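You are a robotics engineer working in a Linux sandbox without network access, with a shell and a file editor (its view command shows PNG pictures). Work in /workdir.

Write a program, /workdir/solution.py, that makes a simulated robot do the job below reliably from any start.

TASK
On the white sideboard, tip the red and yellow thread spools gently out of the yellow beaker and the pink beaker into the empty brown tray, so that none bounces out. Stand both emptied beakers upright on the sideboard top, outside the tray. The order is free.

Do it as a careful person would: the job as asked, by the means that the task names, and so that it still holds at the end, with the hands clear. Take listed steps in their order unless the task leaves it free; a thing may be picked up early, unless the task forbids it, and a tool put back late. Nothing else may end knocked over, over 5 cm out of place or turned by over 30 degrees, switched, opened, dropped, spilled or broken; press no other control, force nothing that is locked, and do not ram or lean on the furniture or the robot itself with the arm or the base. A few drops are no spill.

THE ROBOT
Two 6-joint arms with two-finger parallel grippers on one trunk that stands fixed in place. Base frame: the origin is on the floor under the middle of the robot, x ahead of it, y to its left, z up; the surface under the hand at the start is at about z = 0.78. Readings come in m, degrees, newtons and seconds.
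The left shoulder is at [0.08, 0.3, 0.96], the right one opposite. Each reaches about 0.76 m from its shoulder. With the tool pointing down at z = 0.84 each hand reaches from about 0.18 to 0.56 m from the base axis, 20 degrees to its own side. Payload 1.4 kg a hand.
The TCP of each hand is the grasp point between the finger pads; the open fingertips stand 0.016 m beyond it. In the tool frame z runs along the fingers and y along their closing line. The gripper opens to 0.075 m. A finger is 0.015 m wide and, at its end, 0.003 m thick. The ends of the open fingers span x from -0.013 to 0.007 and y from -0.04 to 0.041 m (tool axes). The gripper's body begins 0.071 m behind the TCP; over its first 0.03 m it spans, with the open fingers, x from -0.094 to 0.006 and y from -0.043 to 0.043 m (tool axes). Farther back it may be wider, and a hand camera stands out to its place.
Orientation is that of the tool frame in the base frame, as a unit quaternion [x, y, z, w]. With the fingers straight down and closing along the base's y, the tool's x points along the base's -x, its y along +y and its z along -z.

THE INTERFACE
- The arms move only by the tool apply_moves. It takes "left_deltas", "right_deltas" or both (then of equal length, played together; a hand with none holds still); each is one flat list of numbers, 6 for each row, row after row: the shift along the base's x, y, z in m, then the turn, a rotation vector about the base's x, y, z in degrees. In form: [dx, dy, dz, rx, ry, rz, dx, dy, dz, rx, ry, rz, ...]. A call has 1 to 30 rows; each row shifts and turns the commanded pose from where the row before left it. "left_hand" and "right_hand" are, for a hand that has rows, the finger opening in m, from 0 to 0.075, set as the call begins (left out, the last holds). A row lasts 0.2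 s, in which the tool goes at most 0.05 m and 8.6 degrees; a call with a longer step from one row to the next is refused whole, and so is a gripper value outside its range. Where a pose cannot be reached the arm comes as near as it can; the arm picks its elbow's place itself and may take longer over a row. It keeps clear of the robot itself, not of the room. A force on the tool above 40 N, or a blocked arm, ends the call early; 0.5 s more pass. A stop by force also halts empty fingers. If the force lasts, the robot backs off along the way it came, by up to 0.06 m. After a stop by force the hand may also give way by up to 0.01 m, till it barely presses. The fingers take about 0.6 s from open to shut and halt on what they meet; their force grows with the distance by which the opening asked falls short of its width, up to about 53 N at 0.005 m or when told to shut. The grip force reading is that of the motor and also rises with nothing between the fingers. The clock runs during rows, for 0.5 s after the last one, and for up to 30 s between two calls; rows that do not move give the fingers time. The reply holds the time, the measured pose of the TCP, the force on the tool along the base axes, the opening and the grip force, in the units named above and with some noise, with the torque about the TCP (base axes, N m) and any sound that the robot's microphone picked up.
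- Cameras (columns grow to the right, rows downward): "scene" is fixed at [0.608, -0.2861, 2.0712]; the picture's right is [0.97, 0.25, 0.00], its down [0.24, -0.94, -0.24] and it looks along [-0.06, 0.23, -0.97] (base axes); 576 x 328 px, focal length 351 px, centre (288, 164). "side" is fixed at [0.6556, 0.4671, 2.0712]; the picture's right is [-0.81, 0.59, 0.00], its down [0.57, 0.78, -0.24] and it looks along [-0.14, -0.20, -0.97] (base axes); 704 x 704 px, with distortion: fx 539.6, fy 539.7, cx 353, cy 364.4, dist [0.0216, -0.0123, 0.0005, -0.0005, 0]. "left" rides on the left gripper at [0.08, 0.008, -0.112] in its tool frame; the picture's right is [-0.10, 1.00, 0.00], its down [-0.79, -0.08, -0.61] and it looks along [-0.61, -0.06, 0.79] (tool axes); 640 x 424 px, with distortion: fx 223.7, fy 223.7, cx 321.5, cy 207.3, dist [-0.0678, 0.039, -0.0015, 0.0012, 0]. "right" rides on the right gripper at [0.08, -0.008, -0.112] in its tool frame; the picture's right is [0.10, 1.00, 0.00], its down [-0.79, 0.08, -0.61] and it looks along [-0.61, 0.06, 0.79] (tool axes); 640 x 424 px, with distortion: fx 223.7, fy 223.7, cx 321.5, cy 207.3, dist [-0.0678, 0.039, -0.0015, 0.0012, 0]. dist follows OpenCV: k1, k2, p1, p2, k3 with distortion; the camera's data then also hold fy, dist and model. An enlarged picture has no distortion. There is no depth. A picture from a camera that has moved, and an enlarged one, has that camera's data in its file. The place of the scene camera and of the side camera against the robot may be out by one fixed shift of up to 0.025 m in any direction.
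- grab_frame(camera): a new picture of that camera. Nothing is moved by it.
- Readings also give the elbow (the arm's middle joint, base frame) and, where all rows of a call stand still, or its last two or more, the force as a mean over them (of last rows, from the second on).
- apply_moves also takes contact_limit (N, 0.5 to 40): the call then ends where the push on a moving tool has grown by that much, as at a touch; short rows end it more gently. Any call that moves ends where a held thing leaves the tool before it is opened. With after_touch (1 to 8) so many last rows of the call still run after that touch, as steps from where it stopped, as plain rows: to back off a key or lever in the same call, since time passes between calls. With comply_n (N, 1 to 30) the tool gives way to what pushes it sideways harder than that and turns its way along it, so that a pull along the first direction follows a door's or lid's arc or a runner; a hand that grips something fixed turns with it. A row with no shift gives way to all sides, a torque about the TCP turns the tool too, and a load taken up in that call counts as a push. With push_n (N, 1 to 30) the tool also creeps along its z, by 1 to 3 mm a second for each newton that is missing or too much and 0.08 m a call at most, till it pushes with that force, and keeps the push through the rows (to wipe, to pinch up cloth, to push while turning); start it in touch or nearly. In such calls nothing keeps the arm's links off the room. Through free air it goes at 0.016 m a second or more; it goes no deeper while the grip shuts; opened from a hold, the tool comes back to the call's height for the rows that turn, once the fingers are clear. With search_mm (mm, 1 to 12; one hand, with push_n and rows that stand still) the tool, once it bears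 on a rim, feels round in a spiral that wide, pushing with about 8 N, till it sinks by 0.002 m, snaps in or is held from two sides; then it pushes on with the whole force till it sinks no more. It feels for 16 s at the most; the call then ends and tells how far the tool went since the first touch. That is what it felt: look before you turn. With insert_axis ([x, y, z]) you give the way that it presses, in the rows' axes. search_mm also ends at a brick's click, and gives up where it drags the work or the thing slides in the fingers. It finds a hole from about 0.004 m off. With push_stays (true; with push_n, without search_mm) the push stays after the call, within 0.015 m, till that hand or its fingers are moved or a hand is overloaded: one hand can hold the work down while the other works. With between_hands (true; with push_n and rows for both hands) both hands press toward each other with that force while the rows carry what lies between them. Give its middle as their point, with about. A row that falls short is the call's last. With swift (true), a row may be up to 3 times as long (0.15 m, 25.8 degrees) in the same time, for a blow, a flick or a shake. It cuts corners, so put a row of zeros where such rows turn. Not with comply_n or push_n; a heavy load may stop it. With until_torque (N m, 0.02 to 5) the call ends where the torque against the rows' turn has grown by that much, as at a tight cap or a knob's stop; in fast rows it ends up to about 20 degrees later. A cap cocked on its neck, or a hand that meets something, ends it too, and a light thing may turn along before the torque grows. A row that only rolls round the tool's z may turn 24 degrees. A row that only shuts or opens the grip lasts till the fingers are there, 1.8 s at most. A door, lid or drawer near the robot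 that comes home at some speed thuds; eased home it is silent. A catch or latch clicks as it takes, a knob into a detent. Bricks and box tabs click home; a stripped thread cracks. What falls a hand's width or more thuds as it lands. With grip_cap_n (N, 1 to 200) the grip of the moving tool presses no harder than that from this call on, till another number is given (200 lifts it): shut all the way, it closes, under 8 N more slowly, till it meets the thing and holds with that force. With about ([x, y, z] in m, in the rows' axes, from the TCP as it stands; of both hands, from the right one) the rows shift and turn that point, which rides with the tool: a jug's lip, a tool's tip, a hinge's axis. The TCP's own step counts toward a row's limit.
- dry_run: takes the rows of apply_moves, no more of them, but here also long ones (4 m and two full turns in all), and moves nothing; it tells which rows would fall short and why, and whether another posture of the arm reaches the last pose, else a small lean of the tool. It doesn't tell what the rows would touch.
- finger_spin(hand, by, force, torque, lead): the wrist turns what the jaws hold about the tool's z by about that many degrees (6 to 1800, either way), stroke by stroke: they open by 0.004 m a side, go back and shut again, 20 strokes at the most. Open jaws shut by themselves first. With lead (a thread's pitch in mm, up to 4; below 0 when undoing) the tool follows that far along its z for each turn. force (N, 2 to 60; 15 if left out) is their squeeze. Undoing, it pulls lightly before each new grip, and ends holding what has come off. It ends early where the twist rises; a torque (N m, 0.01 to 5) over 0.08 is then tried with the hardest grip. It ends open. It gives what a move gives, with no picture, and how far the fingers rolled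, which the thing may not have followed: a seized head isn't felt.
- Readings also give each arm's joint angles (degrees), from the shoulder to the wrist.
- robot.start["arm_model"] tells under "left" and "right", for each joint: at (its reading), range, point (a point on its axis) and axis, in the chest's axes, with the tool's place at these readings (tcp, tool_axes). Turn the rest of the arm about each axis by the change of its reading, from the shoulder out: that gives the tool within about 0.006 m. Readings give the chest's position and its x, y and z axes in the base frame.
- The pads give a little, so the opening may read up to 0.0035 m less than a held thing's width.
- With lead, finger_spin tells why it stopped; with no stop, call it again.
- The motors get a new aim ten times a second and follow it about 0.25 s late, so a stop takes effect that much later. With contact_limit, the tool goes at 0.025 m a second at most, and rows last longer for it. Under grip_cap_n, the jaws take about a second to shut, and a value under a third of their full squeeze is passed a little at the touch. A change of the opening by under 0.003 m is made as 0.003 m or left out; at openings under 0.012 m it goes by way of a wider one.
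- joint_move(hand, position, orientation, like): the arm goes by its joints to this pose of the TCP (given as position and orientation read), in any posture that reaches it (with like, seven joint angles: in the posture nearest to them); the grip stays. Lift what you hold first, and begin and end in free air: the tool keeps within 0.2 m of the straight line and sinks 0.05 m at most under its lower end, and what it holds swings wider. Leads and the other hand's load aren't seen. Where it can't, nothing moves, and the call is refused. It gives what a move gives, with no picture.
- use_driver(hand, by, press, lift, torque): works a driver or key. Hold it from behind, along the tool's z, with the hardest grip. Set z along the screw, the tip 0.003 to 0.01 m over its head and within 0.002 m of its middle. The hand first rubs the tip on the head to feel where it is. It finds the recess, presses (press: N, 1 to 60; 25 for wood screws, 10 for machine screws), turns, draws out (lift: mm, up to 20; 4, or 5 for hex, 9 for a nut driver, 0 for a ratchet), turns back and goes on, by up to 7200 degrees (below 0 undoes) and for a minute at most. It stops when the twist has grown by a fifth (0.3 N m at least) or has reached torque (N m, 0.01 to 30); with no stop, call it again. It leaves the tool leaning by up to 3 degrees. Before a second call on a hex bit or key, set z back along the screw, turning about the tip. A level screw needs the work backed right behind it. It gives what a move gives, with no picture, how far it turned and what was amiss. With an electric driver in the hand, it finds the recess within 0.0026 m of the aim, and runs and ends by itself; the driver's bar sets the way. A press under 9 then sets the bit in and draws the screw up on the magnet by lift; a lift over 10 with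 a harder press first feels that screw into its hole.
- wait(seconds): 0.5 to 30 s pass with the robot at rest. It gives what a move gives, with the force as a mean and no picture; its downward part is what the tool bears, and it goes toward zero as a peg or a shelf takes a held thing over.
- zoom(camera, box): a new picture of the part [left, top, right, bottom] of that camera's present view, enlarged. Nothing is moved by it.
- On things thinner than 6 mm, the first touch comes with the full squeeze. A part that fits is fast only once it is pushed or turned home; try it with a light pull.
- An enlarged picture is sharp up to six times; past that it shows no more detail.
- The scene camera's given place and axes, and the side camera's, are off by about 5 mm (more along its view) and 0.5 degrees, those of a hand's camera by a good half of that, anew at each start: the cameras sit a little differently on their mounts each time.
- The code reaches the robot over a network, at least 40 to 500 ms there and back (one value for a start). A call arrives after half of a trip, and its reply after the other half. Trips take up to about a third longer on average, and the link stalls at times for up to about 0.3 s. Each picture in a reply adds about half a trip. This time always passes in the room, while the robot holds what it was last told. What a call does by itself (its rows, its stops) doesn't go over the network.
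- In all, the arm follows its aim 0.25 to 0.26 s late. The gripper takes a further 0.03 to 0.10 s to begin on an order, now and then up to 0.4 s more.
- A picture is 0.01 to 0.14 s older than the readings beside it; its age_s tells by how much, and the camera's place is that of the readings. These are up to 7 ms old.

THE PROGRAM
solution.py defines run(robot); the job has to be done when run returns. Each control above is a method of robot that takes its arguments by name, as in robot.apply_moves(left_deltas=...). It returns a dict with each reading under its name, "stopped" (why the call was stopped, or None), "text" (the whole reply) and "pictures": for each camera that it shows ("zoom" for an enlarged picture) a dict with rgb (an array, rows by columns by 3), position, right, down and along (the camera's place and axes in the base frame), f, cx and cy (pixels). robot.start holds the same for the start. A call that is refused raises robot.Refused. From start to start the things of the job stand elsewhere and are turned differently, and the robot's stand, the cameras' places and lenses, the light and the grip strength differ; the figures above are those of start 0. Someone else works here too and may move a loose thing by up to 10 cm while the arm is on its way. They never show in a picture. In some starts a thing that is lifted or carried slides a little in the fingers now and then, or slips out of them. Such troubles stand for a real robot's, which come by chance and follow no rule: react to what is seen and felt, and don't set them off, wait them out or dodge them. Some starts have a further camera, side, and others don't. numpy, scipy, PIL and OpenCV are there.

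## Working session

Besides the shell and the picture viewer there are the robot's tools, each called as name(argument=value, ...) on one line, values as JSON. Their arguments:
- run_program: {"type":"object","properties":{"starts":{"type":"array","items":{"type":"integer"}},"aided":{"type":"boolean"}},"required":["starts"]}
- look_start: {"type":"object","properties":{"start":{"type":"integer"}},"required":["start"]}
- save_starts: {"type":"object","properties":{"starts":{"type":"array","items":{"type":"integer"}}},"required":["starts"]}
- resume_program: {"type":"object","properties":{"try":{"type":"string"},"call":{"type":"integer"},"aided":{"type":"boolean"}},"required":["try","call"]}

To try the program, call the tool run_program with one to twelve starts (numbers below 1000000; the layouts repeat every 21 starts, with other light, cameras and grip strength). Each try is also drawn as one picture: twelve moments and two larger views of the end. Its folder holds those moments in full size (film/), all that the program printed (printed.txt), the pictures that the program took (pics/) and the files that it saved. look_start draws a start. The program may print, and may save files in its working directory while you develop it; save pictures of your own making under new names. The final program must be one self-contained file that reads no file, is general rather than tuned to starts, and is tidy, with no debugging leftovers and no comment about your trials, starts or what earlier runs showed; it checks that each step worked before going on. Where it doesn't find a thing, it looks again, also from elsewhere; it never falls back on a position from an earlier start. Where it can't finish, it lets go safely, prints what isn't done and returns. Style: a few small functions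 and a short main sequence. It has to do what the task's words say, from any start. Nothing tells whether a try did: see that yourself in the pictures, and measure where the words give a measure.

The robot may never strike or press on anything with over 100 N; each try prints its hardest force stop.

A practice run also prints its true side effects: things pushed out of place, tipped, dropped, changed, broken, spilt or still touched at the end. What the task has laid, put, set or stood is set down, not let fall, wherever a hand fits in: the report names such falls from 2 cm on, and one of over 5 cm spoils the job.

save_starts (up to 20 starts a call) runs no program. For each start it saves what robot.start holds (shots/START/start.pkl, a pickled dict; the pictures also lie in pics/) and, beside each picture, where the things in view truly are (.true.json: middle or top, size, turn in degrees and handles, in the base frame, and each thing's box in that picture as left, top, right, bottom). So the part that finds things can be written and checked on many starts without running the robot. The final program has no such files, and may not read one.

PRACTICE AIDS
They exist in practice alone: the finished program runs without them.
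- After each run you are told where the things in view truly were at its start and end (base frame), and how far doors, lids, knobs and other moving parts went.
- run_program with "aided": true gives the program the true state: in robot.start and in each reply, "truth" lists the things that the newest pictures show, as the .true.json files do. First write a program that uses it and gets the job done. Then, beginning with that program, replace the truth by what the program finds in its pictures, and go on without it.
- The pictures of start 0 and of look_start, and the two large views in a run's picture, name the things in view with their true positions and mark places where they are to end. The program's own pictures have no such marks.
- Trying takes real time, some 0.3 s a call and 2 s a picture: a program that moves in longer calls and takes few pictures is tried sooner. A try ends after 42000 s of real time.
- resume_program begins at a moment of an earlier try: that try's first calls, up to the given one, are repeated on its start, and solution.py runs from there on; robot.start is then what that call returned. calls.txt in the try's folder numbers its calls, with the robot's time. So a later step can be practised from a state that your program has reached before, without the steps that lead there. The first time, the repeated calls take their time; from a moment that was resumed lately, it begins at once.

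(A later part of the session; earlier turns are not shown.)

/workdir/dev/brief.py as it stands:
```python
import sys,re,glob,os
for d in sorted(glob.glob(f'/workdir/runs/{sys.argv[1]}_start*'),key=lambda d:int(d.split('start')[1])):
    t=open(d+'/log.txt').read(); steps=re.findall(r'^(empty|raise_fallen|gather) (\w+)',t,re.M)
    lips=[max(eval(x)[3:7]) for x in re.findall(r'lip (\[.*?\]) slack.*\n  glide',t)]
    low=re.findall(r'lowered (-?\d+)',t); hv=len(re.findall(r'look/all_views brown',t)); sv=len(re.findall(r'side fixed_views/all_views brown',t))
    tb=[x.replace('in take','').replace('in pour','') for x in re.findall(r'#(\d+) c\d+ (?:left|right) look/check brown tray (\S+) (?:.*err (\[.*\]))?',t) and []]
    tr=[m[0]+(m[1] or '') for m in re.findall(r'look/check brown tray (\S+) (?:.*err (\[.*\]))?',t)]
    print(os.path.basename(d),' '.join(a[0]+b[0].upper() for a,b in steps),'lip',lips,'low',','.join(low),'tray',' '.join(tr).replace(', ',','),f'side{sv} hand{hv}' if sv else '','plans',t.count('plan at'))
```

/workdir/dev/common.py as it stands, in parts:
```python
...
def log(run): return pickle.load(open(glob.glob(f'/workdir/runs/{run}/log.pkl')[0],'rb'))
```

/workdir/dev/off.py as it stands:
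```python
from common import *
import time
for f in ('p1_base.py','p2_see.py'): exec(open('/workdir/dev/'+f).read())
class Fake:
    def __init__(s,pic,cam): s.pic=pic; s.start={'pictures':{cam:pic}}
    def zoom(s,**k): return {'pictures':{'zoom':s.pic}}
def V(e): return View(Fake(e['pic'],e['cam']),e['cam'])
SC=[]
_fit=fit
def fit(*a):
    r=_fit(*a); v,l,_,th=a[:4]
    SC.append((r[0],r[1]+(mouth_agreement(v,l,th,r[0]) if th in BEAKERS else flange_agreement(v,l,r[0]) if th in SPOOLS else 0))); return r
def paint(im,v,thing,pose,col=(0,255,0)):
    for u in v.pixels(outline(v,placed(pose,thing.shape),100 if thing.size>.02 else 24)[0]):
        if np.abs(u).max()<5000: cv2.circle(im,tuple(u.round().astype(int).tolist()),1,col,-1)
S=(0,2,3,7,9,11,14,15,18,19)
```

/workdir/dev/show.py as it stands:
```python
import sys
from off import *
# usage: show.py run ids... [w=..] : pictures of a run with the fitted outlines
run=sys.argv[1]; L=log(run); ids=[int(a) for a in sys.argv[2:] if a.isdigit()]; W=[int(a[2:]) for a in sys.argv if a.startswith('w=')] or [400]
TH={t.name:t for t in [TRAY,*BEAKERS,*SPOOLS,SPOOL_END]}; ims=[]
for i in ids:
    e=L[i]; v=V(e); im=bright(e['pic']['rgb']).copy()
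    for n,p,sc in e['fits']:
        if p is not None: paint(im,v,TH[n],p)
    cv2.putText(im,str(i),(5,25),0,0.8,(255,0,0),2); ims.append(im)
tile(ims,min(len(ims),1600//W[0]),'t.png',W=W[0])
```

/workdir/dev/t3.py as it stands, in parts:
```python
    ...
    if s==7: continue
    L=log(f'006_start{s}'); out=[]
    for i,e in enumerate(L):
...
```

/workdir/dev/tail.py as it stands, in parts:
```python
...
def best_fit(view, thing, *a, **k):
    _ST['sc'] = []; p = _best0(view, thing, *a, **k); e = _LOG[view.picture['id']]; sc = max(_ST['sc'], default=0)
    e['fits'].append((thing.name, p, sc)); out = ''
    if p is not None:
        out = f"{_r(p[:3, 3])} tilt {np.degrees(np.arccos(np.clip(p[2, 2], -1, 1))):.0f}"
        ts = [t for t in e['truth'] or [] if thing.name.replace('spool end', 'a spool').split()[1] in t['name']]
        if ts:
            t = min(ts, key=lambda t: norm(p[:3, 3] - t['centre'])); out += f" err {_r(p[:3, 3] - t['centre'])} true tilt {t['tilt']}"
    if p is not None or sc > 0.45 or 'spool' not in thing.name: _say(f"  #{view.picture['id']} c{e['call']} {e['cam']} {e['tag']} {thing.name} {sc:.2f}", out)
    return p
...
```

run_program(starts=[1,2,4,5,6,8,10,12], aided=true)

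```text
start 1: the program ran to its end; ended at 211 s after 93 calls; force stops 0; side effects: none; picture: runs/009_start1/film.png
truly, at the start (base frame, m): plastic beaker middle [0.47, -0.25, 0.823], turned 0.0 degrees; catch-all tray middle [0.482, 0.039, 0.8], turned 88.0 degrees; thread spool middle [0.47, -0.25, 0.809], turned 0.0 degrees; sideboard top top [0.602, 0.045, 0.78], turned -90.0 degrees; plastic beaker middle [0.47, 0.25, 0.823], turned 0.0 degrees; thread spool middle [0.47, 0.25, 0.809], turned 0.0 degrees; toothbrush middle [0.401, 0.41, 0.787], turned -30.0 degrees; hand sanitiser bottle middle [0.36, -0.495, 0.83], turned -60.0 degrees; hand wipes pack middle [0.455, 0.52, 0.85], turned -15.0 degrees; baby oil bottle middle [0.55, -0.47, 0.868], turned 0.0 degrees; baby wipes pack middle [0.455, 0.52, 0.807], turned 160.0 degrees; sticky notes pack middle [0.441, 0.08, 0.795], turned 178.0 degrees; carved money toad middle [0.685, 0.35, 0.845], turned 0.0 degrees; cotton pads pack middle [0.645, 0.462, 0.825], turned -5.0 degrees; tape roll middle [0.66, 0.15, 0.792], turned 0.0 degrees; card wallet case middle [0.68, -0.47, 0.791], turned 0.0 degrees
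truly, at the end (base frame, m): plastic beaker middle [0.48, -0.252, 0.823], turned 29.0 degrees; catch-all tray middle [0.482, 0.039, 0.8], turned 88.0 degrees; thread spool middle [0.482, -0.06, 0.798], turned 37.0 degrees; sideboard top top [0.602, 0.045, 0.78], turned -90.0 degrees; plastic beaker middle [0.478, 0.266, 0.823], turned 1.0 degrees; thread spool middle [0.512, -0.039, 0.798], turned 127.0 degrees; hand sanitiser bottle middle [0.36, -0.495, 0.83], turned -60.0 degrees; ballpoint pen middle [0.4, 0.637, 0.784], turned 5.0 degrees; hand wipes pack middle [0.455, 0.52, 0.85], turned -15.0 degrees; toothbrush middle [0.401, 0.41, 0.787], turned -30.0 degrees; baby wipes pack middle [0.455, 0.52, 0.807], turned 160.0 degrees
truly, parts that move: sideboard near door turns from 0 (shut) to 100 (open) degrees: 0 at the start, 0 to 0 on the way, 0 at the end; sideboard top drawer slides from 0 (shut) to 363 (open) mm: 0 at the start, 0 to 0 on the way, 0 at the end; sideboard second drawer slides from 0 (shut) to 363 (open) mm: 0 at the start, 0 to 0 on the way, 0 at the end
Done: both spools are in the tray, both beakers stand.

start 2: the program ran to its end; ended at 219 s after 104 calls; force stops 0; side effects: none; picture: runs/009_start2/film.png
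truly, at the start (base frame, m): plastic beaker middle [0.57, -0.3, 0.823], turned 0.0 degrees; catch-all tray middle [0.563, -0.041, 0.8], turned 80.0 degrees; thread spool middle [0.57, -0.3, 0.809], turned 0.0 degrees; sideboard top top [0.702, -0.005, 0.78], turned -90.0 degrees; plastic beaker middle [0.57, 0.2, 0.823], turned 0.0 degrees; thread spool middle [0.57, 0.2, 0.809], turned 0.0 degrees; toothbrush middle [0.501, 0.36, 0.787], turned -30.0 degrees; hand sanitiser bottle middle [0.46, -0.545, 0.83], turned -60.0 degrees; hand wipes pack middle [0.555, 0.47, 0.85], turned -15.0 degrees; baby wipes pack middle [0.555, 0.47, 0.807], turned 160.0 degrees; ballpoint pen middle [0.5, 0.587, 0.784], turned 5.0 degrees; sticky notes pack middle [0.528, 0.005, 0.795], turned 170.0 degrees; baby oil bottle middle [0.65, -0.52, 0.868], turned 0.0 degrees; cotton pads pack middle [0.745, 0.412, 0.825], turned -5.0 degrees; carved money toad middle [0.785, 0.3, 0.845], turned 0.0 degrees; sideboard far door middle [0.453, 0.405, 0.48], turned to 0.0 degrees (shut 0.0, open 100.0)
truly, at the end (base frame, m): plastic beaker middle [0.585, -0.304, 0.823], turned 2.0 degrees; catch-all tray middle [0.564, -0.04, 0.8], turned 80.0 degrees; thread spool middle [0.496, -0.056, 0.798], turned -132.0 degrees; sideboard top top [0.702, -0.005, 0.78], turned -90.0 degrees; plastic beaker middle [0.576, 0.205, 0.823], turned 0.0 degrees; thread spool middle [0.474, -0.126, 0.809], turned 39.0 degrees; hand sanitiser bottle middle [0.46, -0.545, 0.83], turned -60.0 degrees
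truly, parts that move: sideboard far door turns from 0 (shut) to 100 (open) degrees: 0 at the start, 0 to 0 on the way, 0 at the end; sideboard top drawer slides from 0 (shut) to 363 (open) mm: 0 at the start, 0 to 0 on the way, 0 at the end; sideboard second drawer slides from 0 (shut) to 363 (open) mm: 0 at the start, 0 to 0 on the way, 0 at the end; sideboard near door turns from 0 (shut) to 100 (open) degrees: 0 at the start, 0 to 0 on the way, 0 at the end
Done: both spools are in the tray, both beakers stand.

start 4: the program ran to its end; ended at 179 s after 92 calls; force stops 0; side effects: none; picture: runs/009_start4/film.png
truly, at the start (base frame, m): plastic beaker middle [0.47, -0.25, 0.823], turned 0.0 degrees; catch-all tray middle [0.468, -0.038, 0.8], turned -97.0 degrees; thread spool middle [0.47, -0.25, 0.809], turned 0.0 degrees; sideboard top top [0.602, 0.045, 0.78], turned -90.0 degrees; plastic beaker middle [0.47, 0.25, 0.823], turned 0.0 degrees; thread spool middle [0.47, 0.25, 0.809], turned 0.0 degrees; toothbrush middle [0.401, 0.41, 0.787], turned -30.0 degrees; hand sanitiser bottle middle [0.36, -0.495, 0.83], turned -60.0 degrees; hand wipes pack middle [0.455, 0.52, 0.85], turned -15.0 degrees; baby oil bottle middle [0.55, -0.47, 0.868], turned 0.0 degrees; baby wipes pack middle [0.455, 0.52, 0.807], turned 160.0 degrees; sticky notes pack middle [0.505, -0.083, 0.795], turned -7.0 degrees; carved money toad middle [0.685, 0.35, 0.845], turned 0.0 degrees; cotton pads pack middle [0.645, 0.462, 0.825], turned -5.0 degrees; tape roll middle [0.66, 0.15, 0.792], turned 0.0 degrees; card wallet case middle [0.68, -0.47, 0.791], turned 0.0 degrees
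truly, at the end (base frame, m): plastic beaker middle [0.476, -0.264, 0.823], turned 25.0 degrees; catch-all tray middle [0.468, -0.038, 0.8], turned -97.0 degrees; thread spool middle [0.472, -0.009, 0.798], turned -152.0 degrees; sideboard top top [0.602, 0.045, 0.78], turned -90.0 degrees; plastic beaker middle [0.48, 0.249, 0.823], turned 6.0 degrees; thread spool middle [0.508, 0.037, 0.798], turned -59.0 degrees; hand sanitiser bottle middle [0.36, -0.495, 0.83], turned -60.0 degrees; ballpoint pen middle [0.4, 0.637, 0.784], turned 5.0 degrees; hand wipes pack middle [0.455, 0.52, 0.85], turned -15.0 degrees; toothbrush middle [0.401, 0.41, 0.787], turned -30.0 degrees; baby wipes pack middle [0.455, 0.52, 0.807], turned 160.0 degrees
truly, parts that move: sideboard near door turns from 0 (shut) to 100 (open) degrees: 0 at the start, 0 to 0 on the way, 0 at the end; sideboard top drawer slides from 0 (shut) to 363 (open) mm: 0 at the start, 0 to 0 on the way, 0 at the end; sideboard second drawer slides from 0 (shut) to 363 (open) mm: 0 at the start, 0 to 0 on the way, 0 at the end
Done: both spools are in the tray, both beakers stand.

start 5: the program ran to its end; ended at 364 s after 165 calls; force stops 0; side effects: none; picture: runs/009_start5/film.png
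truly, at the start (base frame, m): plastic beaker middle [0.52, -0.3, 0.823], turned 0.0 degrees; catch-all tray middle [0.518, -0.083, 0.8], turned -79.0 degrees; thread spool middle [0.52, -0.3, 0.809], turned 0.0 degrees; sideboard top top [0.652, -0.005, 0.78], turned -90.0 degrees; plastic beaker middle [0.52, 0.2, 0.823], turned 0.0 degrees; thread spool middle [0.52, 0.2, 0.809], turned 0.0 degrees; hand sanitiser bottle middle [0.41, -0.545, 0.83], turned -60.0 degrees; toothbrush middle [0.451, 0.36, 0.787], turned -30.0 degrees; hand wipes pack middle [0.505, 0.47, 0.85], turned -15.0 degrees; baby wipes pack middle [0.505, 0.47, 0.807], turned 160.0 degrees; baby oil bottle middle [0.6, -0.52, 0.868], turned 0.0 degrees; ballpoint pen middle [0.45, 0.587, 0.784], turned 5.0 degrees; cotton pads pack middle [0.695, 0.412, 0.825], turned -5.0 degrees; carved money toad middle [0.735, 0.3, 0.845], turned 0.0 degrees; tape roll middle [0.71, 0.1, 0.792], turned 0.0 degrees; sideboard far door middle [0.403, 0.405, 0.48], turned to 0.0 degrees (shut 0.0, open 100.0)
truly, at the end (base frame, m): plastic beaker middle [0.529, -0.301, 0.823], turned -2.0 degrees; catch-all tray middle [0.512, -0.066, 0.8], turned -80.0 degrees; thread spool middle [0.464, -0.166, 0.809], turned 145.0 degrees; sideboard top top [0.652, -0.005, 0.78], turned -90.0 degrees; plastic beaker middle [0.529, 0.199, 0.823], turned -1.0 degrees; thread spool middle [0.506, -0.016, 0.798], turned 132.0 degrees; hand sanitiser bottle middle [0.41, -0.545, 0.83], turned -60.0 degrees; ballpoint pen middle [0.45, 0.587, 0.784], turned 5.0 degrees
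truly, parts that move: sideboard far door turns from 0 (shut) to 100 (open) degrees: 0 at the start, 0 to 0 on the way, 0 at the end; sideboard near door turns from 0 (shut) to 100 (open) degrees: 0 at the start, 0 to 0 on the way, 0 at the end; sideboard top drawer slides from 0 (shut) to 363 (open) mm: 0 at the start, 0 to 0 on the way, 0 at the end; sideboard second drawer slides from 0 (shut) to 363 (open) mm: 0 at the start, 0 to 0 on the way, 0 at the end
the hand's camera doesn't find the tray
Done: both spools are in the tray, both beakers stand.

start 6: the program ran to its end; ended at 326 s after 163 calls; force stops 0; side effects: none; picture: runs/009_start6/film.png
truly, at the start (base frame, m): plastic beaker middle [0.57, -0.3, 0.823], turned 0.0 degrees; catch-all tray middle [0.551, -0.067, 0.8], turned 77.0 degrees; thread spool middle [0.57, -0.3, 0.809], turned 0.0 degrees; sideboard top top [0.702, -0.005, 0.78], turned -90.0 degrees; plastic beaker middle [0.57, 0.2, 0.823], turned 0.0 degrees; thread spool middle [0.57, 0.2, 0.809], turned 0.0 degrees; toothbrush middle [0.501, 0.36, 0.787], turned -30.0 degrees; hand sanitiser bottle middle [0.46, -0.545, 0.83], turned -60.0 degrees; hand wipes pack middle [0.555, 0.47, 0.85], turned -15.0 degrees; baby wipes pack middle [0.555, 0.47, 0.807], turned 160.0 degrees; ballpoint pen middle [0.5, 0.587, 0.784], turned 5.0 degrees; baby oil bottle middle [0.65, -0.52, 0.868], turned 0.0 degrees; sticky notes pack middle [0.519, -0.018, 0.795], turned 167.0 degrees; cotton pads pack middle [0.745, 0.412, 0.825], turned -5.0 degrees; carved money toad middle [0.785, 0.3, 0.845], turned 0.0 degrees; sideboard far door middle [0.453, 0.405, 0.48], turned to 0.0 degrees (shut 0.0, open 100.0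)
truly, at the end (base frame, m): plastic beaker middle [0.579, -0.301, 0.823], turned 0.0 degrees; catch-all tray middle [0.551, -0.067, 0.8], turned 77.0 degrees; thread spool middle [0.529, -0.117, 0.798], turned 10.0 degrees; sideboard top top [0.702, -0.005, 0.78], turned -90.0 degrees; plastic beaker middle [0.581, 0.196, 0.823], turned -9.0 degrees; thread spool middle [0.57, -0.006, 0.818], turned -45.0 degrees; hand sanitiser bottle middle [0.46, -0.545, 0.83], turned -60.0 degrees; ballpoint pen middle [0.5, 0.587, 0.784], turned 5.0 degrees
truly, parts that move: sideboard far door turns from 0 (shut) to 100 (open) degrees: 0 at the start, 0 to 0 on the way, 0 at the end; sideboard top drawer slides from 0 (shut) to 363 (open) mm: 0 at the start, 0 to 0 on the way, 0 at the end; sideboard second drawer slides from 0 (shut) to 363 (open) mm: 0 at the start, 0 to 0 on the way, 0 at the end; sideboard near door turns from 0 (shut) to 100 (open) degrees: 0 at the start, 0 to 0 on the way, 0 at the end
Done: both spools are in the tray, both beakers stand.

start 8: the program ran to its end; ended at 268 s after 112 calls; force stops 0; side effects: none; picture: runs/009_start8/film.png
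truly, at the start (base frame, m): plastic beaker middle [0.47, -0.25, 0.823], turned 0.0 degrees; catch-all tray middle [0.475, -0.049, 0.8], turned 90.0 degrees; thread spool middle [0.47, -0.25, 0.809], turned 0.0 degrees; sideboard top top [0.602, 0.045, 0.78], turned -90.0 degrees; plastic beaker middle [0.47, 0.25, 0.823], turned 0.0 degrees; thread spool middle [0.47, 0.25, 0.809], turned 0.0 degrees; toothbrush middle [0.401, 0.41, 0.787], turned -30.0 degrees; hand sanitiser bottle middle [0.36, -0.495, 0.83], turned -60.0 degrees; baby oil bottle middle [0.55, -0.47, 0.868], turned 0.0 degrees; hand wipes pack middle [0.455, 0.52, 0.85], turned -15.0 degrees; baby wipes pack middle [0.455, 0.52, 0.807], turned 160.0 degrees; carved money toad middle [0.685, 0.35, 0.845], turned 0.0 degrees; cotton pads pack middle [0.645, 0.462, 0.825], turned -5.0 degrees; sticky notes pack middle [0.433, -0.009, 0.795], turned -180.0 degrees; tape roll middle [0.66, 0.15, 0.792], turned 0.0 degrees; card wallet case middle [0.68, -0.47, 0.791], turned 0.0 degrees
truly, at the end (base frame, m): plastic beaker middle [0.483, -0.272, 0.823], turned -8.0 degrees; catch-all tray middle [0.475, -0.049, 0.8], turned 90.0 degrees; thread spool middle [0.475, -0.078, 0.798], turned -123.0 degrees; sideboard top top [0.602, 0.045, 0.78], turned -90.0 degrees; plastic beaker middle [0.476, 0.25, 0.823], turned 1.0 degrees; thread spool middle [0.463, -0.16, 0.798], turned -39.0 degrees; hand sanitiser bottle middle [0.36, -0.495, 0.83], turned -60.0 degrees; ballpoint pen middle [0.4, 0.637, 0.784], turned 5.0 degrees; hand wipes pack middle [0.455, 0.52, 0.85], turned -15.0 degrees; toothbrush middle [0.401, 0.41, 0.787], turned -30.0 degrees; baby wipes pack middle [0.455, 0.52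, 0.807], turned 160.0 degrees
truly, parts that move: sideboard near door turns from 0 (shut) to 100 (open) degrees: 0 at the start, 0 to 0 on the way, 0 at the end; sideboard top drawer slides from 0 (shut) to 363 (open) mm: 0 at the start, 0 to 0 on the way, 0 at the end
Done: both spools are in the tray, both beakers stand.

start 10: the program ran to its end; ended at 197 s after 94 calls; force stops 0; side effects: none; picture: runs/009_start10/film.png
truly, at the start (base frame, m): plastic beaker middle [0.52, -0.2, 0.823], turned 0.0 degrees; catch-all tray middle [0.511, 0.023, 0.8], turned -95.0 degrees; thread spool middle [0.52, -0.2, 0.809], turned 0.0 degrees; sideboard top top [0.652, 0.095, 0.78], turned -90.0 degrees; plastic beaker middle [0.52, 0.3, 0.823], turned 0.0 degrees; thread spool middle [0.52, 0.3, 0.809], turned 0.0 degrees; hand sanitiser bottle middle [0.41, -0.445, 0.83], turned -60.0 degrees; toothbrush middle [0.451, 0.46, 0.787], turned -30.0 degrees; baby oil bottle middle [0.6, -0.42, 0.868], turned 0.0 degrees; hand wipes pack middle [0.505, 0.57, 0.85], turned -15.0 degrees; baby wipes pack middle [0.505, 0.57, 0.807], turned 160.0 degrees; sticky notes pack middle [0.549, -0.021, 0.795], turned -5.0 degrees; tape roll middle [0.71, 0.2, 0.792], turned 0.0 degrees; carved money toad middle [0.735, 0.4, 0.845], turned 0.0 degrees; card wallet case middle [0.73, -0.42, 0.791], turned 0.0 degrees; cotton pads pack middle [0.695, 0.512, 0.825], turned -5.0 degrees
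truly, at the end (base frame, m): plastic beaker middle [0.521, -0.204, 0.823], turned 1.0 degrees; catch-all tray middle [0.511, 0.029, 0.8], turned -96.0 degrees; thread spool middle [0.475, -0.088, 0.809], turned 145.0 degrees; sideboard top top [0.652, 0.095, 0.78], turned -90.0 degrees; plastic beaker middle [0.523, 0.302, 0.823], turned 2.0 degrees; thread spool middle [0.499, 0.038, 0.798], turned -72.0 degrees; hand sanitiser bottle middle [0.41, -0.445, 0.83], turned -60.0 degrees; toothbrush middle [0.451, 0.46, 0.787], turned -30.0 degrees; ballpoint pen middle [0.45, 0.687, 0.784], turned 5.0 degrees; hand wipes pack middle [0.505, 0.57, 0.85], turned -15.0 degrees
truly, parts that move: sideboard near door turns from 0 (shut) to 100 (open) degrees: 0 at the start, 0 to 0 on the way, 0 at the end; sideboard top drawer slides from 0 (shut) to 363 (open) mm: 0 at the start, 0 to 0 on the way, 0 at the end; sideboard second drawer slides from 0 (shut) to 363 (open) mm: 0 at the start, 0 to 0 on the way, 0 at the end
Done: both spools are in the tray, both beakers stand.

start 12: the program ran to its end; ended at 185 s after 98 calls; force stops 0; side effects: none; picture: runs/009_start12/film.png
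truly, at the start (base frame, m): plastic beaker middle [0.57, -0.25, 0.823], turned 0.0 degrees; catch-all tray middle [0.531, -0.039, 0.8], turned -89.0 degrees; thread spool middle [0.57, -0.25, 0.809], turned 0.0 degrees; sideboard top top [0.702, 0.045, 0.78], turned -90.0 degrees; plastic beaker middle [0.57, 0.25, 0.823], turned 0.0 degrees; thread spool middle [0.57, 0.25, 0.809], turned 0.0 degrees; toothbrush middle [0.501, 0.41, 0.787], turned -30.0 degrees; hand sanitiser bottle middle [0.46, -0.495, 0.83], turned -60.0 degrees; hand wipes pack middle [0.555, 0.52, 0.85], turned -15.0 degrees; baby wipes pack middle [0.555, 0.52, 0.807], turned 160.0 degrees; sticky notes pack middle [0.573, -0.079, 0.795], turned 1.0 degrees; baby oil bottle middle [0.65, -0.47, 0.868], turned 0.0 degrees; ballpoint pen middle [0.5, 0.637, 0.784], turned 5.0 degrees; cotton pads pack middle [0.745, 0.462, 0.825], turned -5.0 degrees; carved money toad middle [0.785, 0.35, 0.845], turned 0.0 degrees; tape roll middle [0.76, 0.15, 0.792], turned 0.0 degrees
truly, at the end (base frame, m): plastic beaker middle [0.579, -0.26, 0.823], turned -13.0 degrees; catch-all tray middle [0.53, -0.041, 0.8], turned -89.0 degrees; thread spool middle [0.514, 0.035, 0.798], turned 65.0 degrees; sideboard top top [0.702, 0.045, 0.78], turned -90.0 degrees; plastic beaker middle [0.576, 0.25, 0.823], turned -9.0 degrees; thread spool middle [0.559, 0.027, 0.798], turned 158.0 degrees; hand sanitiser bottle middle [0.46, -0.495, 0.83], turned -60.0 degrees
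truly, parts that move: sideboard near door turns from 0 (shut) to 100 (open) degrees: 0 at the start, 0 to 0 on the way, 0 at the end; sideboard top drawer slides from 0 (shut) to 363 (open) mm: 0 at the start, 0 to 0 on the way, 0 at the end; sideboard second drawer slides from 0 (shut) to 363 (open) mm: 0 at the start, 0 to 0 on the way, 0 at the end
Done: both spools are in the tray, both beakers stand.
```

```bash
cd /workdir; python3 dev/brief.py 009; grep -h -m1 "^\[" runs/009_start1/log.txt | cut -c1-300; grep -H "MOVED\|TROUBLE" runs/009_start*/log.txt | cut -c1-150
```

```text
009_start1 eP eY lip [32, 55] low 16,14 tray 0.96[5,-14,11] 0.97[1,-15,12] 0.95[2,10,3] 0.91[0,7,4]  plans 6
009_start2 eP eY lip [76, 88] low 13,12 tray 0.92[4,36,-5] 0.76[6,2,-4] 0.99[1,1,-5] 1.01[0,2,-1] 0.73[4,-7,-3] 0.83[2,-2,-1] 0.98[6,-6,-4]  plans 9
009_start4 eP eY lip [36, 40] low 17,16 tray 0.86[9,-9,4] 0.87[6,-7,6] 0.89[3,5,1] 0.82[2,7,2]  plans 6
009_start5 eP eP eY lip [33, 38] low 14,15,13 tray 0.82[4,5,-7] 0.41 0.73[3,4,-5] 0.60 0.74[5,6,-8] 0.42 0.85[4,4,-7] 0.41 0.57 0.82[3,5,-4] 0.75[5,6,-4] 0.99[-3,-5,-4] 0.93[5,-20,-10]  plans 15
009_start6 eP eY eP lip [49, 32, 43] low 12,17,10 tray 0.98[10,4,7] 1.03[9,5,6] 0.65[7,5,-1] 0.65[5,4,2] 0.92[-2,5,2] 0.95[-1,-6,0] side2 hand8 plans 9
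009_start8 eP eY lip [36, 35] low 17,16 tray 0.78[2,2,7] 0.83[4,-9,10] 0.65[14,10,-7] 0.49 0.77[13,10,-6] 0.59 0.86[12,9,-4] 0.61[19,5,0]  plans 10
009_start10 eP eY lip [34, 46] low 13,14 tray 0.92[-5,-13,2] 0.91[-1,-8,0] 1.00[-2,9,-6] 0.98[-4,7,-4]  plans 6
009_start12 eP eY lip [38, 48] low 16,20 tray 0.91[1,-7,3] 0.81[3,-4,3] 0.88[10,18,10] 0.83[4,18,8] side2 hand0 plans 6
[] elbow: [0.199, -0.301, 1.196]
runs/009_start10/log.txt:  MOVED call 79 catch-all tray [0, 6, 0]
runs/009_start10/log.txt:  MOVED call 79 sticky notes pack [-1, 5, 0]
runs/009_start12/log.txt:  MOVED call 35 catch-all tray [-1, -2, 0]
runs/009_start5/log.txt:  TROUBLE in pour the hand's camera doesn't find the tray
runs/009_start5/log.txt:  TROUBLE in empty the hand's camera doesn't find the tray
runs/009_start5/log.txt:  MOVED call 149 catch-all tray [-1, 2, 0]
runs/009_start5/log.txt:  MOVED call 150 catch-all tray [-6, 13, 0]
runs/009_start5/log.txt:  MOVED call 150 sticky notes pack [-7, 13, 0]
```

```bash
cd /workdir && grep -v "scene\|side " runs/009_start5/log.txt | cut -c1-130 | sed 's/look\///; s/true tilt/tt/'
```

```text
[] _elbow: [0.1631, -0.395, 1.1949]
left joints allow a turn about the tool's z of: [120.0, -120.0]
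chest position: [-0.0, -0.0001, 0.9599]
chest axes: [[1.0, 0.0, 0.0], [0.0, 1.0, 0.0], [0.0, 0.0, 1.0]]
empty pink beaker c 4
  #2 c6 left examine pink beaker 1.09 [501, 206, 820] tilt 0 err [-19, 6, -3] tt 0
take pink beaker c 6
  #3 c8 left take pink beaker 0.93 [512, 203, 806] tilt 2 err [-8, 3, -17] tt 0
  glide -3,1,-2 0,0,1
  #4 c11 left take pink beaker 0.88 [515, 204, 807] tilt 3 err [-5, 4, -16] tt 0
  glide 2,-1,4
  #5 c13 left take pink beaker 0.70 [517, 203, 809] tilt 4 err [-3, 3, -14] tt 0
  glide 1,0,1
  #6 c17 left check pink beaker 0.62 [513, 206, 875] tilt 11 err [-3, 3, -14] tt 2
  held [-1, 1, -1] [5, 0] w 0.0663
pour c 17
  plan at [564, 32] head -130 lip [75, 57, 39, 33, 29, 24, 24, 27, 39, 39] slack 12 0.8s
  #9 c22 left check pink beaker 0.65 [551, 65, 961] tilt 80 err [4, 10, 5] tt 73
  held [-2, 0, 0] [6, -1] w 0.0663
  #9 c22 left check brown tray 0.82 [522, -78, 793] tilt 2 err [4, 5, -7] tt 0
  plan at [561, 34] head -120 lip [75, 58, 40, 33, 26, 22, 27, 37, 46, 46] slack 20 0.6s
  #10 c24 left check pink beaker 0.68 [567, 53, 867] tilt 79 err [4, 11, 2] tt 74
  held [-1, 0, 0] [4, 0] w 0.0663
  #10 c24 left check brown tray 0.41 
  plan at [564, 32] head -130 lip [75, 57, 39, 33, 29, 24, 20, 28, 45, 45] slack 10 0.6s
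  #13 c31 left check pink beaker 0.64 [552, 64, 959] tilt 73 err [2, 9, 6] tt 74
  held [-2, 0, 1] [-2, 1] w 0.0663
  #13 c31 left check brown tray 0.73 [521, -79, 795] tilt 1 err [3, 4, -5] tt 0
  plan at [564, 32] head -130 lip [75, 57, 39, 33, 29, 27, 31, 42, 57, 55] slack 13 0.6s
  #14 c33 left check pink beaker 0.64 [575, 49, 880] tilt 86 err [5, 9, 5] tt 80
  held [-1, 0, 0] [4, 0] w 0.0663
  #14 c33 left check brown tray 0.60 
  plan at [564, 32] head -130 lip [75, 57, 39, 33, 29, 24, 20, 29, 41, 45] slack 11 0.6s
  #17 c40 left check pink beaker 0.64 [552, 65, 963] tilt 81 err [6, 10, 4] tt 75
  held [-2, 0, 0] [5, -1] w 0.0663
  #17 c40 left check brown tray 0.74 [523, -77, 792] tilt 2 err [5, 6, -8] tt 0
  plan at [561, 34] head -120 lip [75, 58, 40, 33, 26, 22, 28, 38, 47, 47] slack 20 0.6s
  #18 c42 left check pink beaker 0.68 [569, 54, 872] tilt 80 err [4, 11, 2] tt 74
  held [-1, 0, 0] [4, 0] w 0.0663
  #18 c42 left check brown tray 0.42 
  TROUBLE in pour the hand's camera doesn't find the tray
put c 48
  #21 c50 left check pink beaker 0.62 [514, 205, 880] tilt 4 err [-3, 2, -15] tt 3
  held [-1, 1, 0] [4, 0] w 0.0663
  glide -2,1,1 0,0,-1
  lowered 14 force [-1.5, -0.3, 3.4] w 0.066
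  TROUBLE in empty the hand's camera doesn't find the tray
let_go c 55
let_go c 57
empty pink beaker c 59
  #24 c61 left examine pink beaker 1.06 [505, 205, 820] tilt 1 err [-19, 6, -3] tt 0
take pink beaker c 61
  #25 c63 left take pink beaker 0.93 [512, 202, 808] tilt 1 err [-12, 3, -15] tt 0
  glide -4,2,-1 0,1,0
  #26 c66 left take pink beaker 0.89 [518, 203, 807] tilt 2 err [-6, 4, -16] tt 0
  glide 2,-1,4
  #27 c68 left take pink beaker 0.64 [521, 202, 808] tilt 3 err [-3, 3, -15] tt 0
  glide 1,0,0
  #28 c72 left check pink beaker 0.61 [518, 204, 877] tilt 9 err [-3, 3, -13] tt 2
  held [-2, 1, 0] [5, 0] w 0.066
pour c 72
  plan at [564, 32] head -130 lip [75, 57, 39, 33, 30, 27, 20, 27, 39, 39] slack 12 0.4s
  #31 c77 left check pink beaker 0.64 [552, 66, 964] tilt 81 err [5, 10, 5] tt 75
  held [-3, 1, 1] [6, -1] w 0.066
  #31 c77 left check brown tray 0.85 [522, -79, 793] tilt 2 err [4, 4, -7] tt 0
  plan at [561, 34] head -120 lip [75, 58, 40, 33, 26, 22, 27, 37, 46, 46] slack 20 0.6s
  #32 c79 left check pink beaker 0.70 [569, 52, 871] tilt 79 err [3, 11, 2] tt 75
  held [-2, 0, 1] [5, -1] w 0.066
  #32 c79 left check brown tray 0.41 
  plan at [549, 22] head -120 lip [75, 55, 34, 25, 18, 22, 30, 39, 48, 48] slack 23 0.6s
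  #35 c86 left check pink beaker 0.73 [559, 44, 963] tilt 79 err [4, 12, 2] tt 75
  held [-2, 0, 1] [4, -1] w 0.066
  #35 c86 left check brown tray 0.57 
  plan at [564, 32] head -130 lip [75, 57, 39, 33, 30, 24, 20, 27, 39, 44] slack 10 0.6s
  #38 c93 left check pink beaker 0.63 [553, 65, 963] tilt 81 err [4, 9, 5] tt 75
  held [-2, 0, 1] [6, 0] w 0.066
  #38 c93 left check brown tray 0.82 [521, -78, 796] tilt 1 err [3, 5, -4] tt 0
  plan at [564, 32] head -130 lip [75, 57, 39, 33, 30, 24, 20, 26, 38, 38] slack 11 0.6s
  #39 c95 left check pink beaker 0.63 [573, 49, 882] tilt 78 err [4, 9, 6] tt 74
  held [-2, 0, 1] [3, 0] w 0.066
  #39 c95 left check brown tray 0.75 [523, -77, 796] tilt 1 err [5, 6, -4] tt 0
  plan at [564, 32] head -130 lip [75, 57, 39, 33, 30, 27, 20, 31, 42, 42] slack 10 0.6s
  glide 1,1,1 -3,0,-6 1,0,7
  glide 1,2,2 0,-1,1 -1,0,-1 1,0,-1 1,0,-1 0,1,-3 -3,-3,-8
put c 111
  #42 c113 left check pink beaker 0.63 [519, 204, 882] tilt 5 err [-3, 1, -14] tt 2
  held [-1, 1, 0] [4, 0] w 0.066
  glide -1,2,3 0,-1,1
  lowered 15 force [-1.5, 1.3, 4.9] w 0.066
empty yellow beaker c 121
  #45 c123 right examine yellow beaker 1.03 [520, -304, 823] tilt 1 err [0, -4, 0] tt 0
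take yellow beaker c 123
  #46 c125 right take yellow beaker 0.82 [523, -305, 822] tilt 1 err [3, -5, -1] tt 0
  glide -5,0,-2 2,0,2
  #47 c128 right take yellow beaker 0.89 [524, -304, 822] tilt 1 err [4, -4, -1] tt 0
  glide -1,0,1
  #48 c130 right take yellow beaker 0.71 [525, -302, 823] tilt 1 err [5, -1, 0] tt 0
  glide 1,-2,1
  #49 c134 right check yellow beaker 0.82 [522, -304, 892] tilt 5 err [5, 0, 1] tt 1
  held [-3, -2, -2] [3, 1] w 0.0653
pour c 134
  plan at [484, -71] head -80 lip [69, 50, 32, 32, 32, 34, 43, 54, 65, 65] slack 18 0.6s
  #52 c138 right check yellow beaker 0.92 [481, -53, 956] tilt 79 err [0, -4, 0] tt 77
  held [-3, -2, -1] [2, 0] w 0.0653
  #52 c138 right check brown tray 0.99 [516, -87, 796] tilt 0 err [-3, -5, -4] tt 0
  plan at [484, -71] head -80 lip [69, 50, 32, 32, 32, 37, 46, 57, 67, 67] slack 20 0.6s
  #53 c140 right check yellow beaker 0.85 [469, -59, 863] tilt 80 err [1, -5, 0] tt 77
  held [-4, -2, -1] [3, 0] w 0.0653
  #53 c140 right check brown tray 0.93 [524, -102, 790] tilt 5 err [5, -20, -10] tt 0
  plan at [476, -58] head -90 lip [69, 51, 33, 29, 29, 30, 38, 50, 61, 68] slack 11 0.7s
  glide -1,0,-1 1,1,4 0,-1,1
  MOVED call 149 catch-all tray [-1, 2, 0]
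  MOVED call 150 catch-all tray [-6, 13, 0]
  MOVED call 150 sticky notes pack [-7, 13, 0]
  glide -1,1,-1 0,2,7 2,2,16 3,2,17 3,-2,16 3,-5,14 -1,-5,6
put c 155
  #56 c157 right check yellow beaker 0.81 [526, -302, 896] tilt 1 err [5, -3, 0] tt 4
  held [-2, -1, -1] [3, 1] w 0.0653
  glide -1,-1,3 -1,0,0
  lowered 13 force [-0.3, 0.3, 5.1] w 0.0653
```

```bash
cd /workdir && grep "plan at\|tray \(0\|1\).*tilt" runs/009_start2/log.txt | grep -v "scene" | cut -c1-130; grep "spool\|^empty\|plan at" runs/009_start6/log.txt | cut -c1-130 | head -30; cd dev; python3 show.py 009_start5 9 10 35 52 53 w=530
```

```text
  plan at [561, -74] head -120 lip [68, 48, 28, 22, 31, 40, 49, 60, 71, 68] slack 9 0.7s
  #9 c21 left look/check brown tray 0.92 [567, -5, 795] tilt 2 err [4, 36, -5] true tilt 0
  plan at [545, -36] head -110 lip [70, 59, 48, 46, 45, 43, 49, 59, 77, 77] slack 12 0.6s
  #10 c23 left look/check brown tray 0.76 [569, -39, 796] tilt 9 err [6, 2, -4] true tilt 0
  plan at [605, 12] head -110 lip [75, 58, 41, 42, 42, 43, 51, 67, 78, 93] slack 7 0.6s
  #13 c28 left look/check brown tray 0.99 [564, -40, 795] tilt 1 err [1, 1, -5] true tilt 0
  plan at [561, -62] head -120 lip [70, 56, 41, 37, 39, 48, 57, 63, 80, 80] slack 3 0.5s
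  #14 c30 left look/check brown tray 1.01 [563, -39, 799] tilt 1 err [0, 2, -1] true tilt 0
  plan at [528, -52] head -130 lip [66, 55, 44, 52, 60, 68, 76, 85, 94, 94] slack 11 0.6s
  plan at [597, -166] head 120 lip [75, 58, 40, 39, 34, 45, 56, 70, 83, 80] slack 11 0.7s
  #27 c74 right look/check brown tray 0.73 [568, -47, 797] tilt 1 err [4, -7, -3] true tilt 0
  plan at [597, -154] head 120 lip [75, 58, 40, 37, 48, 58, 69, 81, 95, 95] slack 9 0.6s
  #28 c76 right look/check brown tray 0.83 [566, -42, 799] tilt 1 err [2, -2, -1] true tilt 0
  plan at [552, -140] head 130 lip [75, 58, 41, 53, 63, 74, 84, 95, 107, 117] slack 12 0.6s
  #29 c78 right look/check brown tray 0.98 [570, -46, 796] tilt 2 err [6, -6, -4] true tilt 0
  plan at [552, -140] head 130 lip [75, 60, 45, 58, 68, 78, 88, 100, 112, 121] slack 7 0.6s
  #1 c4 scene tray_in/note_things spool end 0.46 
  #1 c4 scene tray_in/note_things spool end 0.46 
empty pink beaker c 4
  plan at [561, -74] head -120 lip [70, 56, 43, 39, 36, 41, 49, 58, 73, 73] slack 9 0.5s
  plan at [528, -76] head -130 lip [67, 54, 42, 52, 60, 69, 77, 86, 95, 95] slack 10 0.4s
  plan at [561, -74] head -120 lip [71, 57, 43, 39, 36, 41, 49, 58, 73, 73] slack 2 0.4s
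  #18 c53 left look/all_views spool end 0.69 
  #18 c53 left look/all_views spool end 0.69 
  #20 c58 right look/all_views spool end 0.47 
  #20 c58 right look/all_views spool end 0.47 
  #21 c60 right look/all_views spool end 0.49 
  #21 c60 right look/all_views spool end 0.49 
empty yellow beaker c 61
  plan at [573, -166] head 120 lip [75, 56, 36, 25, 19, 22, 32, 39, 50, 48] slack 15 0.5s
  plan at [573, -166] head 120 lip [75, 56, 36, 25, 19, 23, 32, 39, 51, 48] slack 17 0.5s
  plan at [573, -166] head 120 lip [75, 56, 36, 25, 19, 23, 32, 39, 51, 48] slack 14 0.6s
  #35 c107 scene tray_in/note_things red spool 0.84 [529, -112, 794] tilt 90 err [0, 5, -4] true tilt 90
  #38 c111 left look/all_views spool end 0.67 
  #40 c116 right look/all_views spool end 0.58 
  #41 c118 right look/all_views spool end 0.48 
empty pink beaker c 119
  plan at [580, -68] head 50 lip [69, 58, 47, 46, 44, 43, 48, 56, 73, 73] slack 3 0.6s
  plan at [499, -58] head 60 lip [75, 59, 42, 42, 42, 42, 42, 42, 42, 78] slack 10 0.6s
  plan at [535, -58] head 60 lip [68, 57, 45, 43, 42, 42, 42, 50, 65, 65] slack 10 0.6s
  #55 c163 scene tray_in/note_things red spool 0.83 [529, -111, 794] tilt 90 err [0, 6, -4] true tilt 90
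  #55 c163 scene tray_in/note_things yellow spool 0.88 [566, -8, 793] tilt 90 err [-4, -2, -25] true tilt 93
```

View /workdir/dev/t.png

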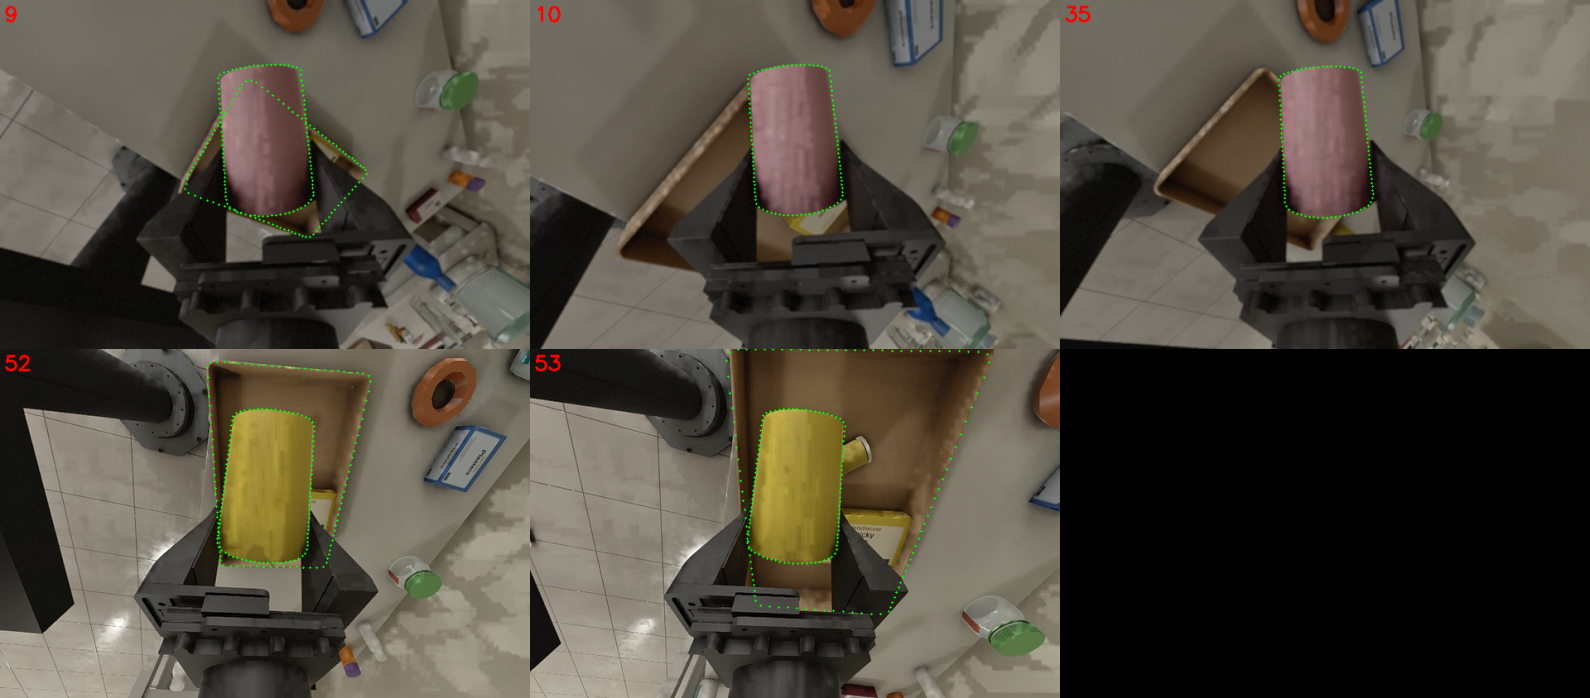

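```bash
cd /workdir && sed -n '/^pour/,/^put/p' runs/009_start6/log.txt | grep -v "scene\|side " | cut -c1-130 | sed 's/look\///; s/true tilt/tt/' | awk 'NR<14 || NR>26'; cd dev; python3 - <<'E'
from common import *
L=log('009_start6')
for i in (9,10,11,12,13,14,15,16,17,18,19,48,49,50,51,52,53):
    e=L[i]; print(i,e['cam'],e['call'],[(np.round(t['centre'],3).tolist(),t['tilt']) for t in e['truth'] if 'spool' in t['name'] and t['centre'][1]>-0.1])
E
```

```text
pour c 17
  plan at [561, -74] head -120 lip [70, 56, 43, 39, 36, 41, 49, 58, 73, 73] slack 9 0.5s
  #9 c21 left check pink beaker 0.85 [570, -55, 958] tilt 77 err [2, -9, 10] tt 75
  held [-3, 2, -4] [0, 0] w 0.0664
  #9 c21 left check brown tray 0.98 [561, -63, 807] tilt 1 err [10, 4, 7] tt 0
  plan at [528, -76] head -130 lip [67, 54, 42, 52, 60, 69, 77, 86, 95, 95] slack 10 0.4s
  #10 c23 left check pink beaker 0.85 [551, -60, 884] tilt 84 err [2, -12, 8] tt 80
  held [-3, 2, -4] [3, 0] w 0.0664
  #10 c23 left check brown tray 1.03 [560, -62, 806] tilt 1 err [9, 5, 6] tt 0
  plan at [561, -74] head -120 lip [71, 57, 43, 39, 36, 41, 49, 58, 73, 73] slack 2 0.4s
  glide -4,-1,-9 1,3,8 1,-1,1
  glide 2,-1,1 1,-1,3 1,1,-2 -1,1,-2 0,0,-3 -1,1,-11 -3,-1,-4
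put c 39
pour c 132
  plan at [580, -68] head 50 lip [69, 58, 47, 46, 44, 43, 48, 56, 73, 73] slack 3 0.6s
  #49 c136 left check pink beaker 0.91 [570, -82, 952] tilt 69 err [-1, -2, 0] tt 70
  held [-3, 2, -4] [3, -1] w 0.0651
  #49 c136 left check brown tray 0.92 [549, -62, 802] tilt 0 err [-2, 5, 2] tt 0
  plan at [499, -58] head 60 lip [75, 59, 42, 42, 42, 42, 42, 42, 42, 78] slack 10 0.6s
  #50 c138 left check pink beaker 0.91 [488, -76, 886] tilt 78 err [-6, -3, 0] tt 79
  held [-3, 3, -3] [0, 0] w 0.0651
  #50 c138 left check brown tray 0.95 [550, -73, 800] tilt 1 err [-1, -6, 0] tt 0
  plan at [535, -58] head 60 lip [68, 57, 45, 43, 42, 42, 42, 50, 65, 65] slack 10 0.6s
  glide -4,2,-10 1,0,8 2,-1,6
  glide -1,0,-4 0,-1,-1 1,-1,2 0,0,-2 -1,0,-3 0,1,-8 -1,3,-4
put c 153
9 left 21 [([0.569, -0.037, 0.934], 80)]
10 left 23 [([0.555, -0.04, 0.861], 85)]
11 scene 38 [([0.571, 0.195, 0.875], 2)]
12 scene 39 [([0.571, 0.195, 0.875], 2)]
13 left 41 [([0.571, 0.189, 0.875], 4)]
14 scene 48 [([0.578, 0.188, 0.809], 0)]
15 scene 49 [([0.578, 0.188, 0.809], 0)]
16 side 50 [([0.578, 0.188, 0.809], 0)]
17 side 51 [([0.578, 0.188, 0.809], 0)]
18 left 53 [([0.578, 0.188, 0.809], 0)]
19 left 55 [([0.578, 0.188, 0.809], 0)]
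48 scene 134 [([0.573, 0.192, 0.871], 2)]
49 left 136 [([0.569, -0.087, 0.936], 75)]
50 left 138 [([0.485, -0.08, 0.872], 83)]
51 scene 152 [([0.57, -0.006, 0.818], 93)]
52 scene 153 [([0.57, -0.006, 0.818], 93)]
53 left 155 [([0.57, -0.006, 0.818], 93)]
```

```bash
cd /workdir/dev; python3 - <<'E'
from common import *
for s in (0,2,3,9,11,14,15,18,19):
    L=log(f'006_start{s}'); out=[]
    for e in L:
        if e['tag'] in ('entry','T106','T124'):
            c=np.array(e['pic']['position']); b=min([t for t in e['truth'] if 'beaker' in t['name']],key=lambda t:np.linalg.norm(c-t['centre']))
            sp=sorted([t for t in e['truth'] if 'spool' in t['name']],key=lambda t:np.linalg.norm(np.subtract(b['centre'],t['centre'])))
            out.append(f"{b['tilt']}:"+(f"{np.linalg.norm(np.subtract(b['centre'],sp[0]['centre']))*1000:.0f}/{sp[0]['tilt']}" if sp else '-'))
    print(s,*out)
E
grep -n "tilt\|TILT" exp2.py | head -20
```

```text
0 81:17/87 99:17/104 115:90/90 84:18/89 102:18/107 120:89/90
2 88:16/93 106:26/112 124:53/162 92:18/96 109:17/114 127:141/90
3 82:18/86 100:77/90 118:80/90 86:17/92 104:74/93 121:75/93
9 84:17/89 102:17/107 121:41/141 81:17/86 99:18/104 117:93/90
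11 84:18/88 106:13/111 123:81/90 88:17/93 105:17/111 124:113/90
14 89:17/94 107:17/112 125:129/90 91:18/96 108:18/113 126:57/164
15 86:17/91 105:17/110 122:72/90 89:16/94 106:22/112 124:104/90
18 84:17/89 101:18/107 120:94/90 85:17/90 102:18/108 120:94/90
19 88:17/93 106:17/111 124:17/129 85:17/90 103:17/108 121:100/90
9:    tilts = np.array([88., 98, 106, 114, 124])
12:    tipped = euler("ZY", head[:, None], tilts)
92:            print(tag, 'true-read', ((t['centre'] - c) * 1000).round(), 'tilt', t['tilt'], np.degrees(np.arccos((R @ frame)[2, 2])).round(), 'lag', ((p - a.command[0]) * 1000).round(), 'w', a.width, [(s['centre'], s['tilt']) for s in th if 'spool' in s['name'] and np.linalg.norm(c - s['centre']) < 0.15])
111:        print('TROUBLE', e, a.reply['text'][-300:]); shot(a.side, 'trouble', arm=a); print([(t['name'], t['centre'], t['tilt']) for t in shot('side', 'trouble', box([0.55, 0], 0.22, 0.45)) if 'beaker' in t['name'] or 'spool' in t['name']])
```

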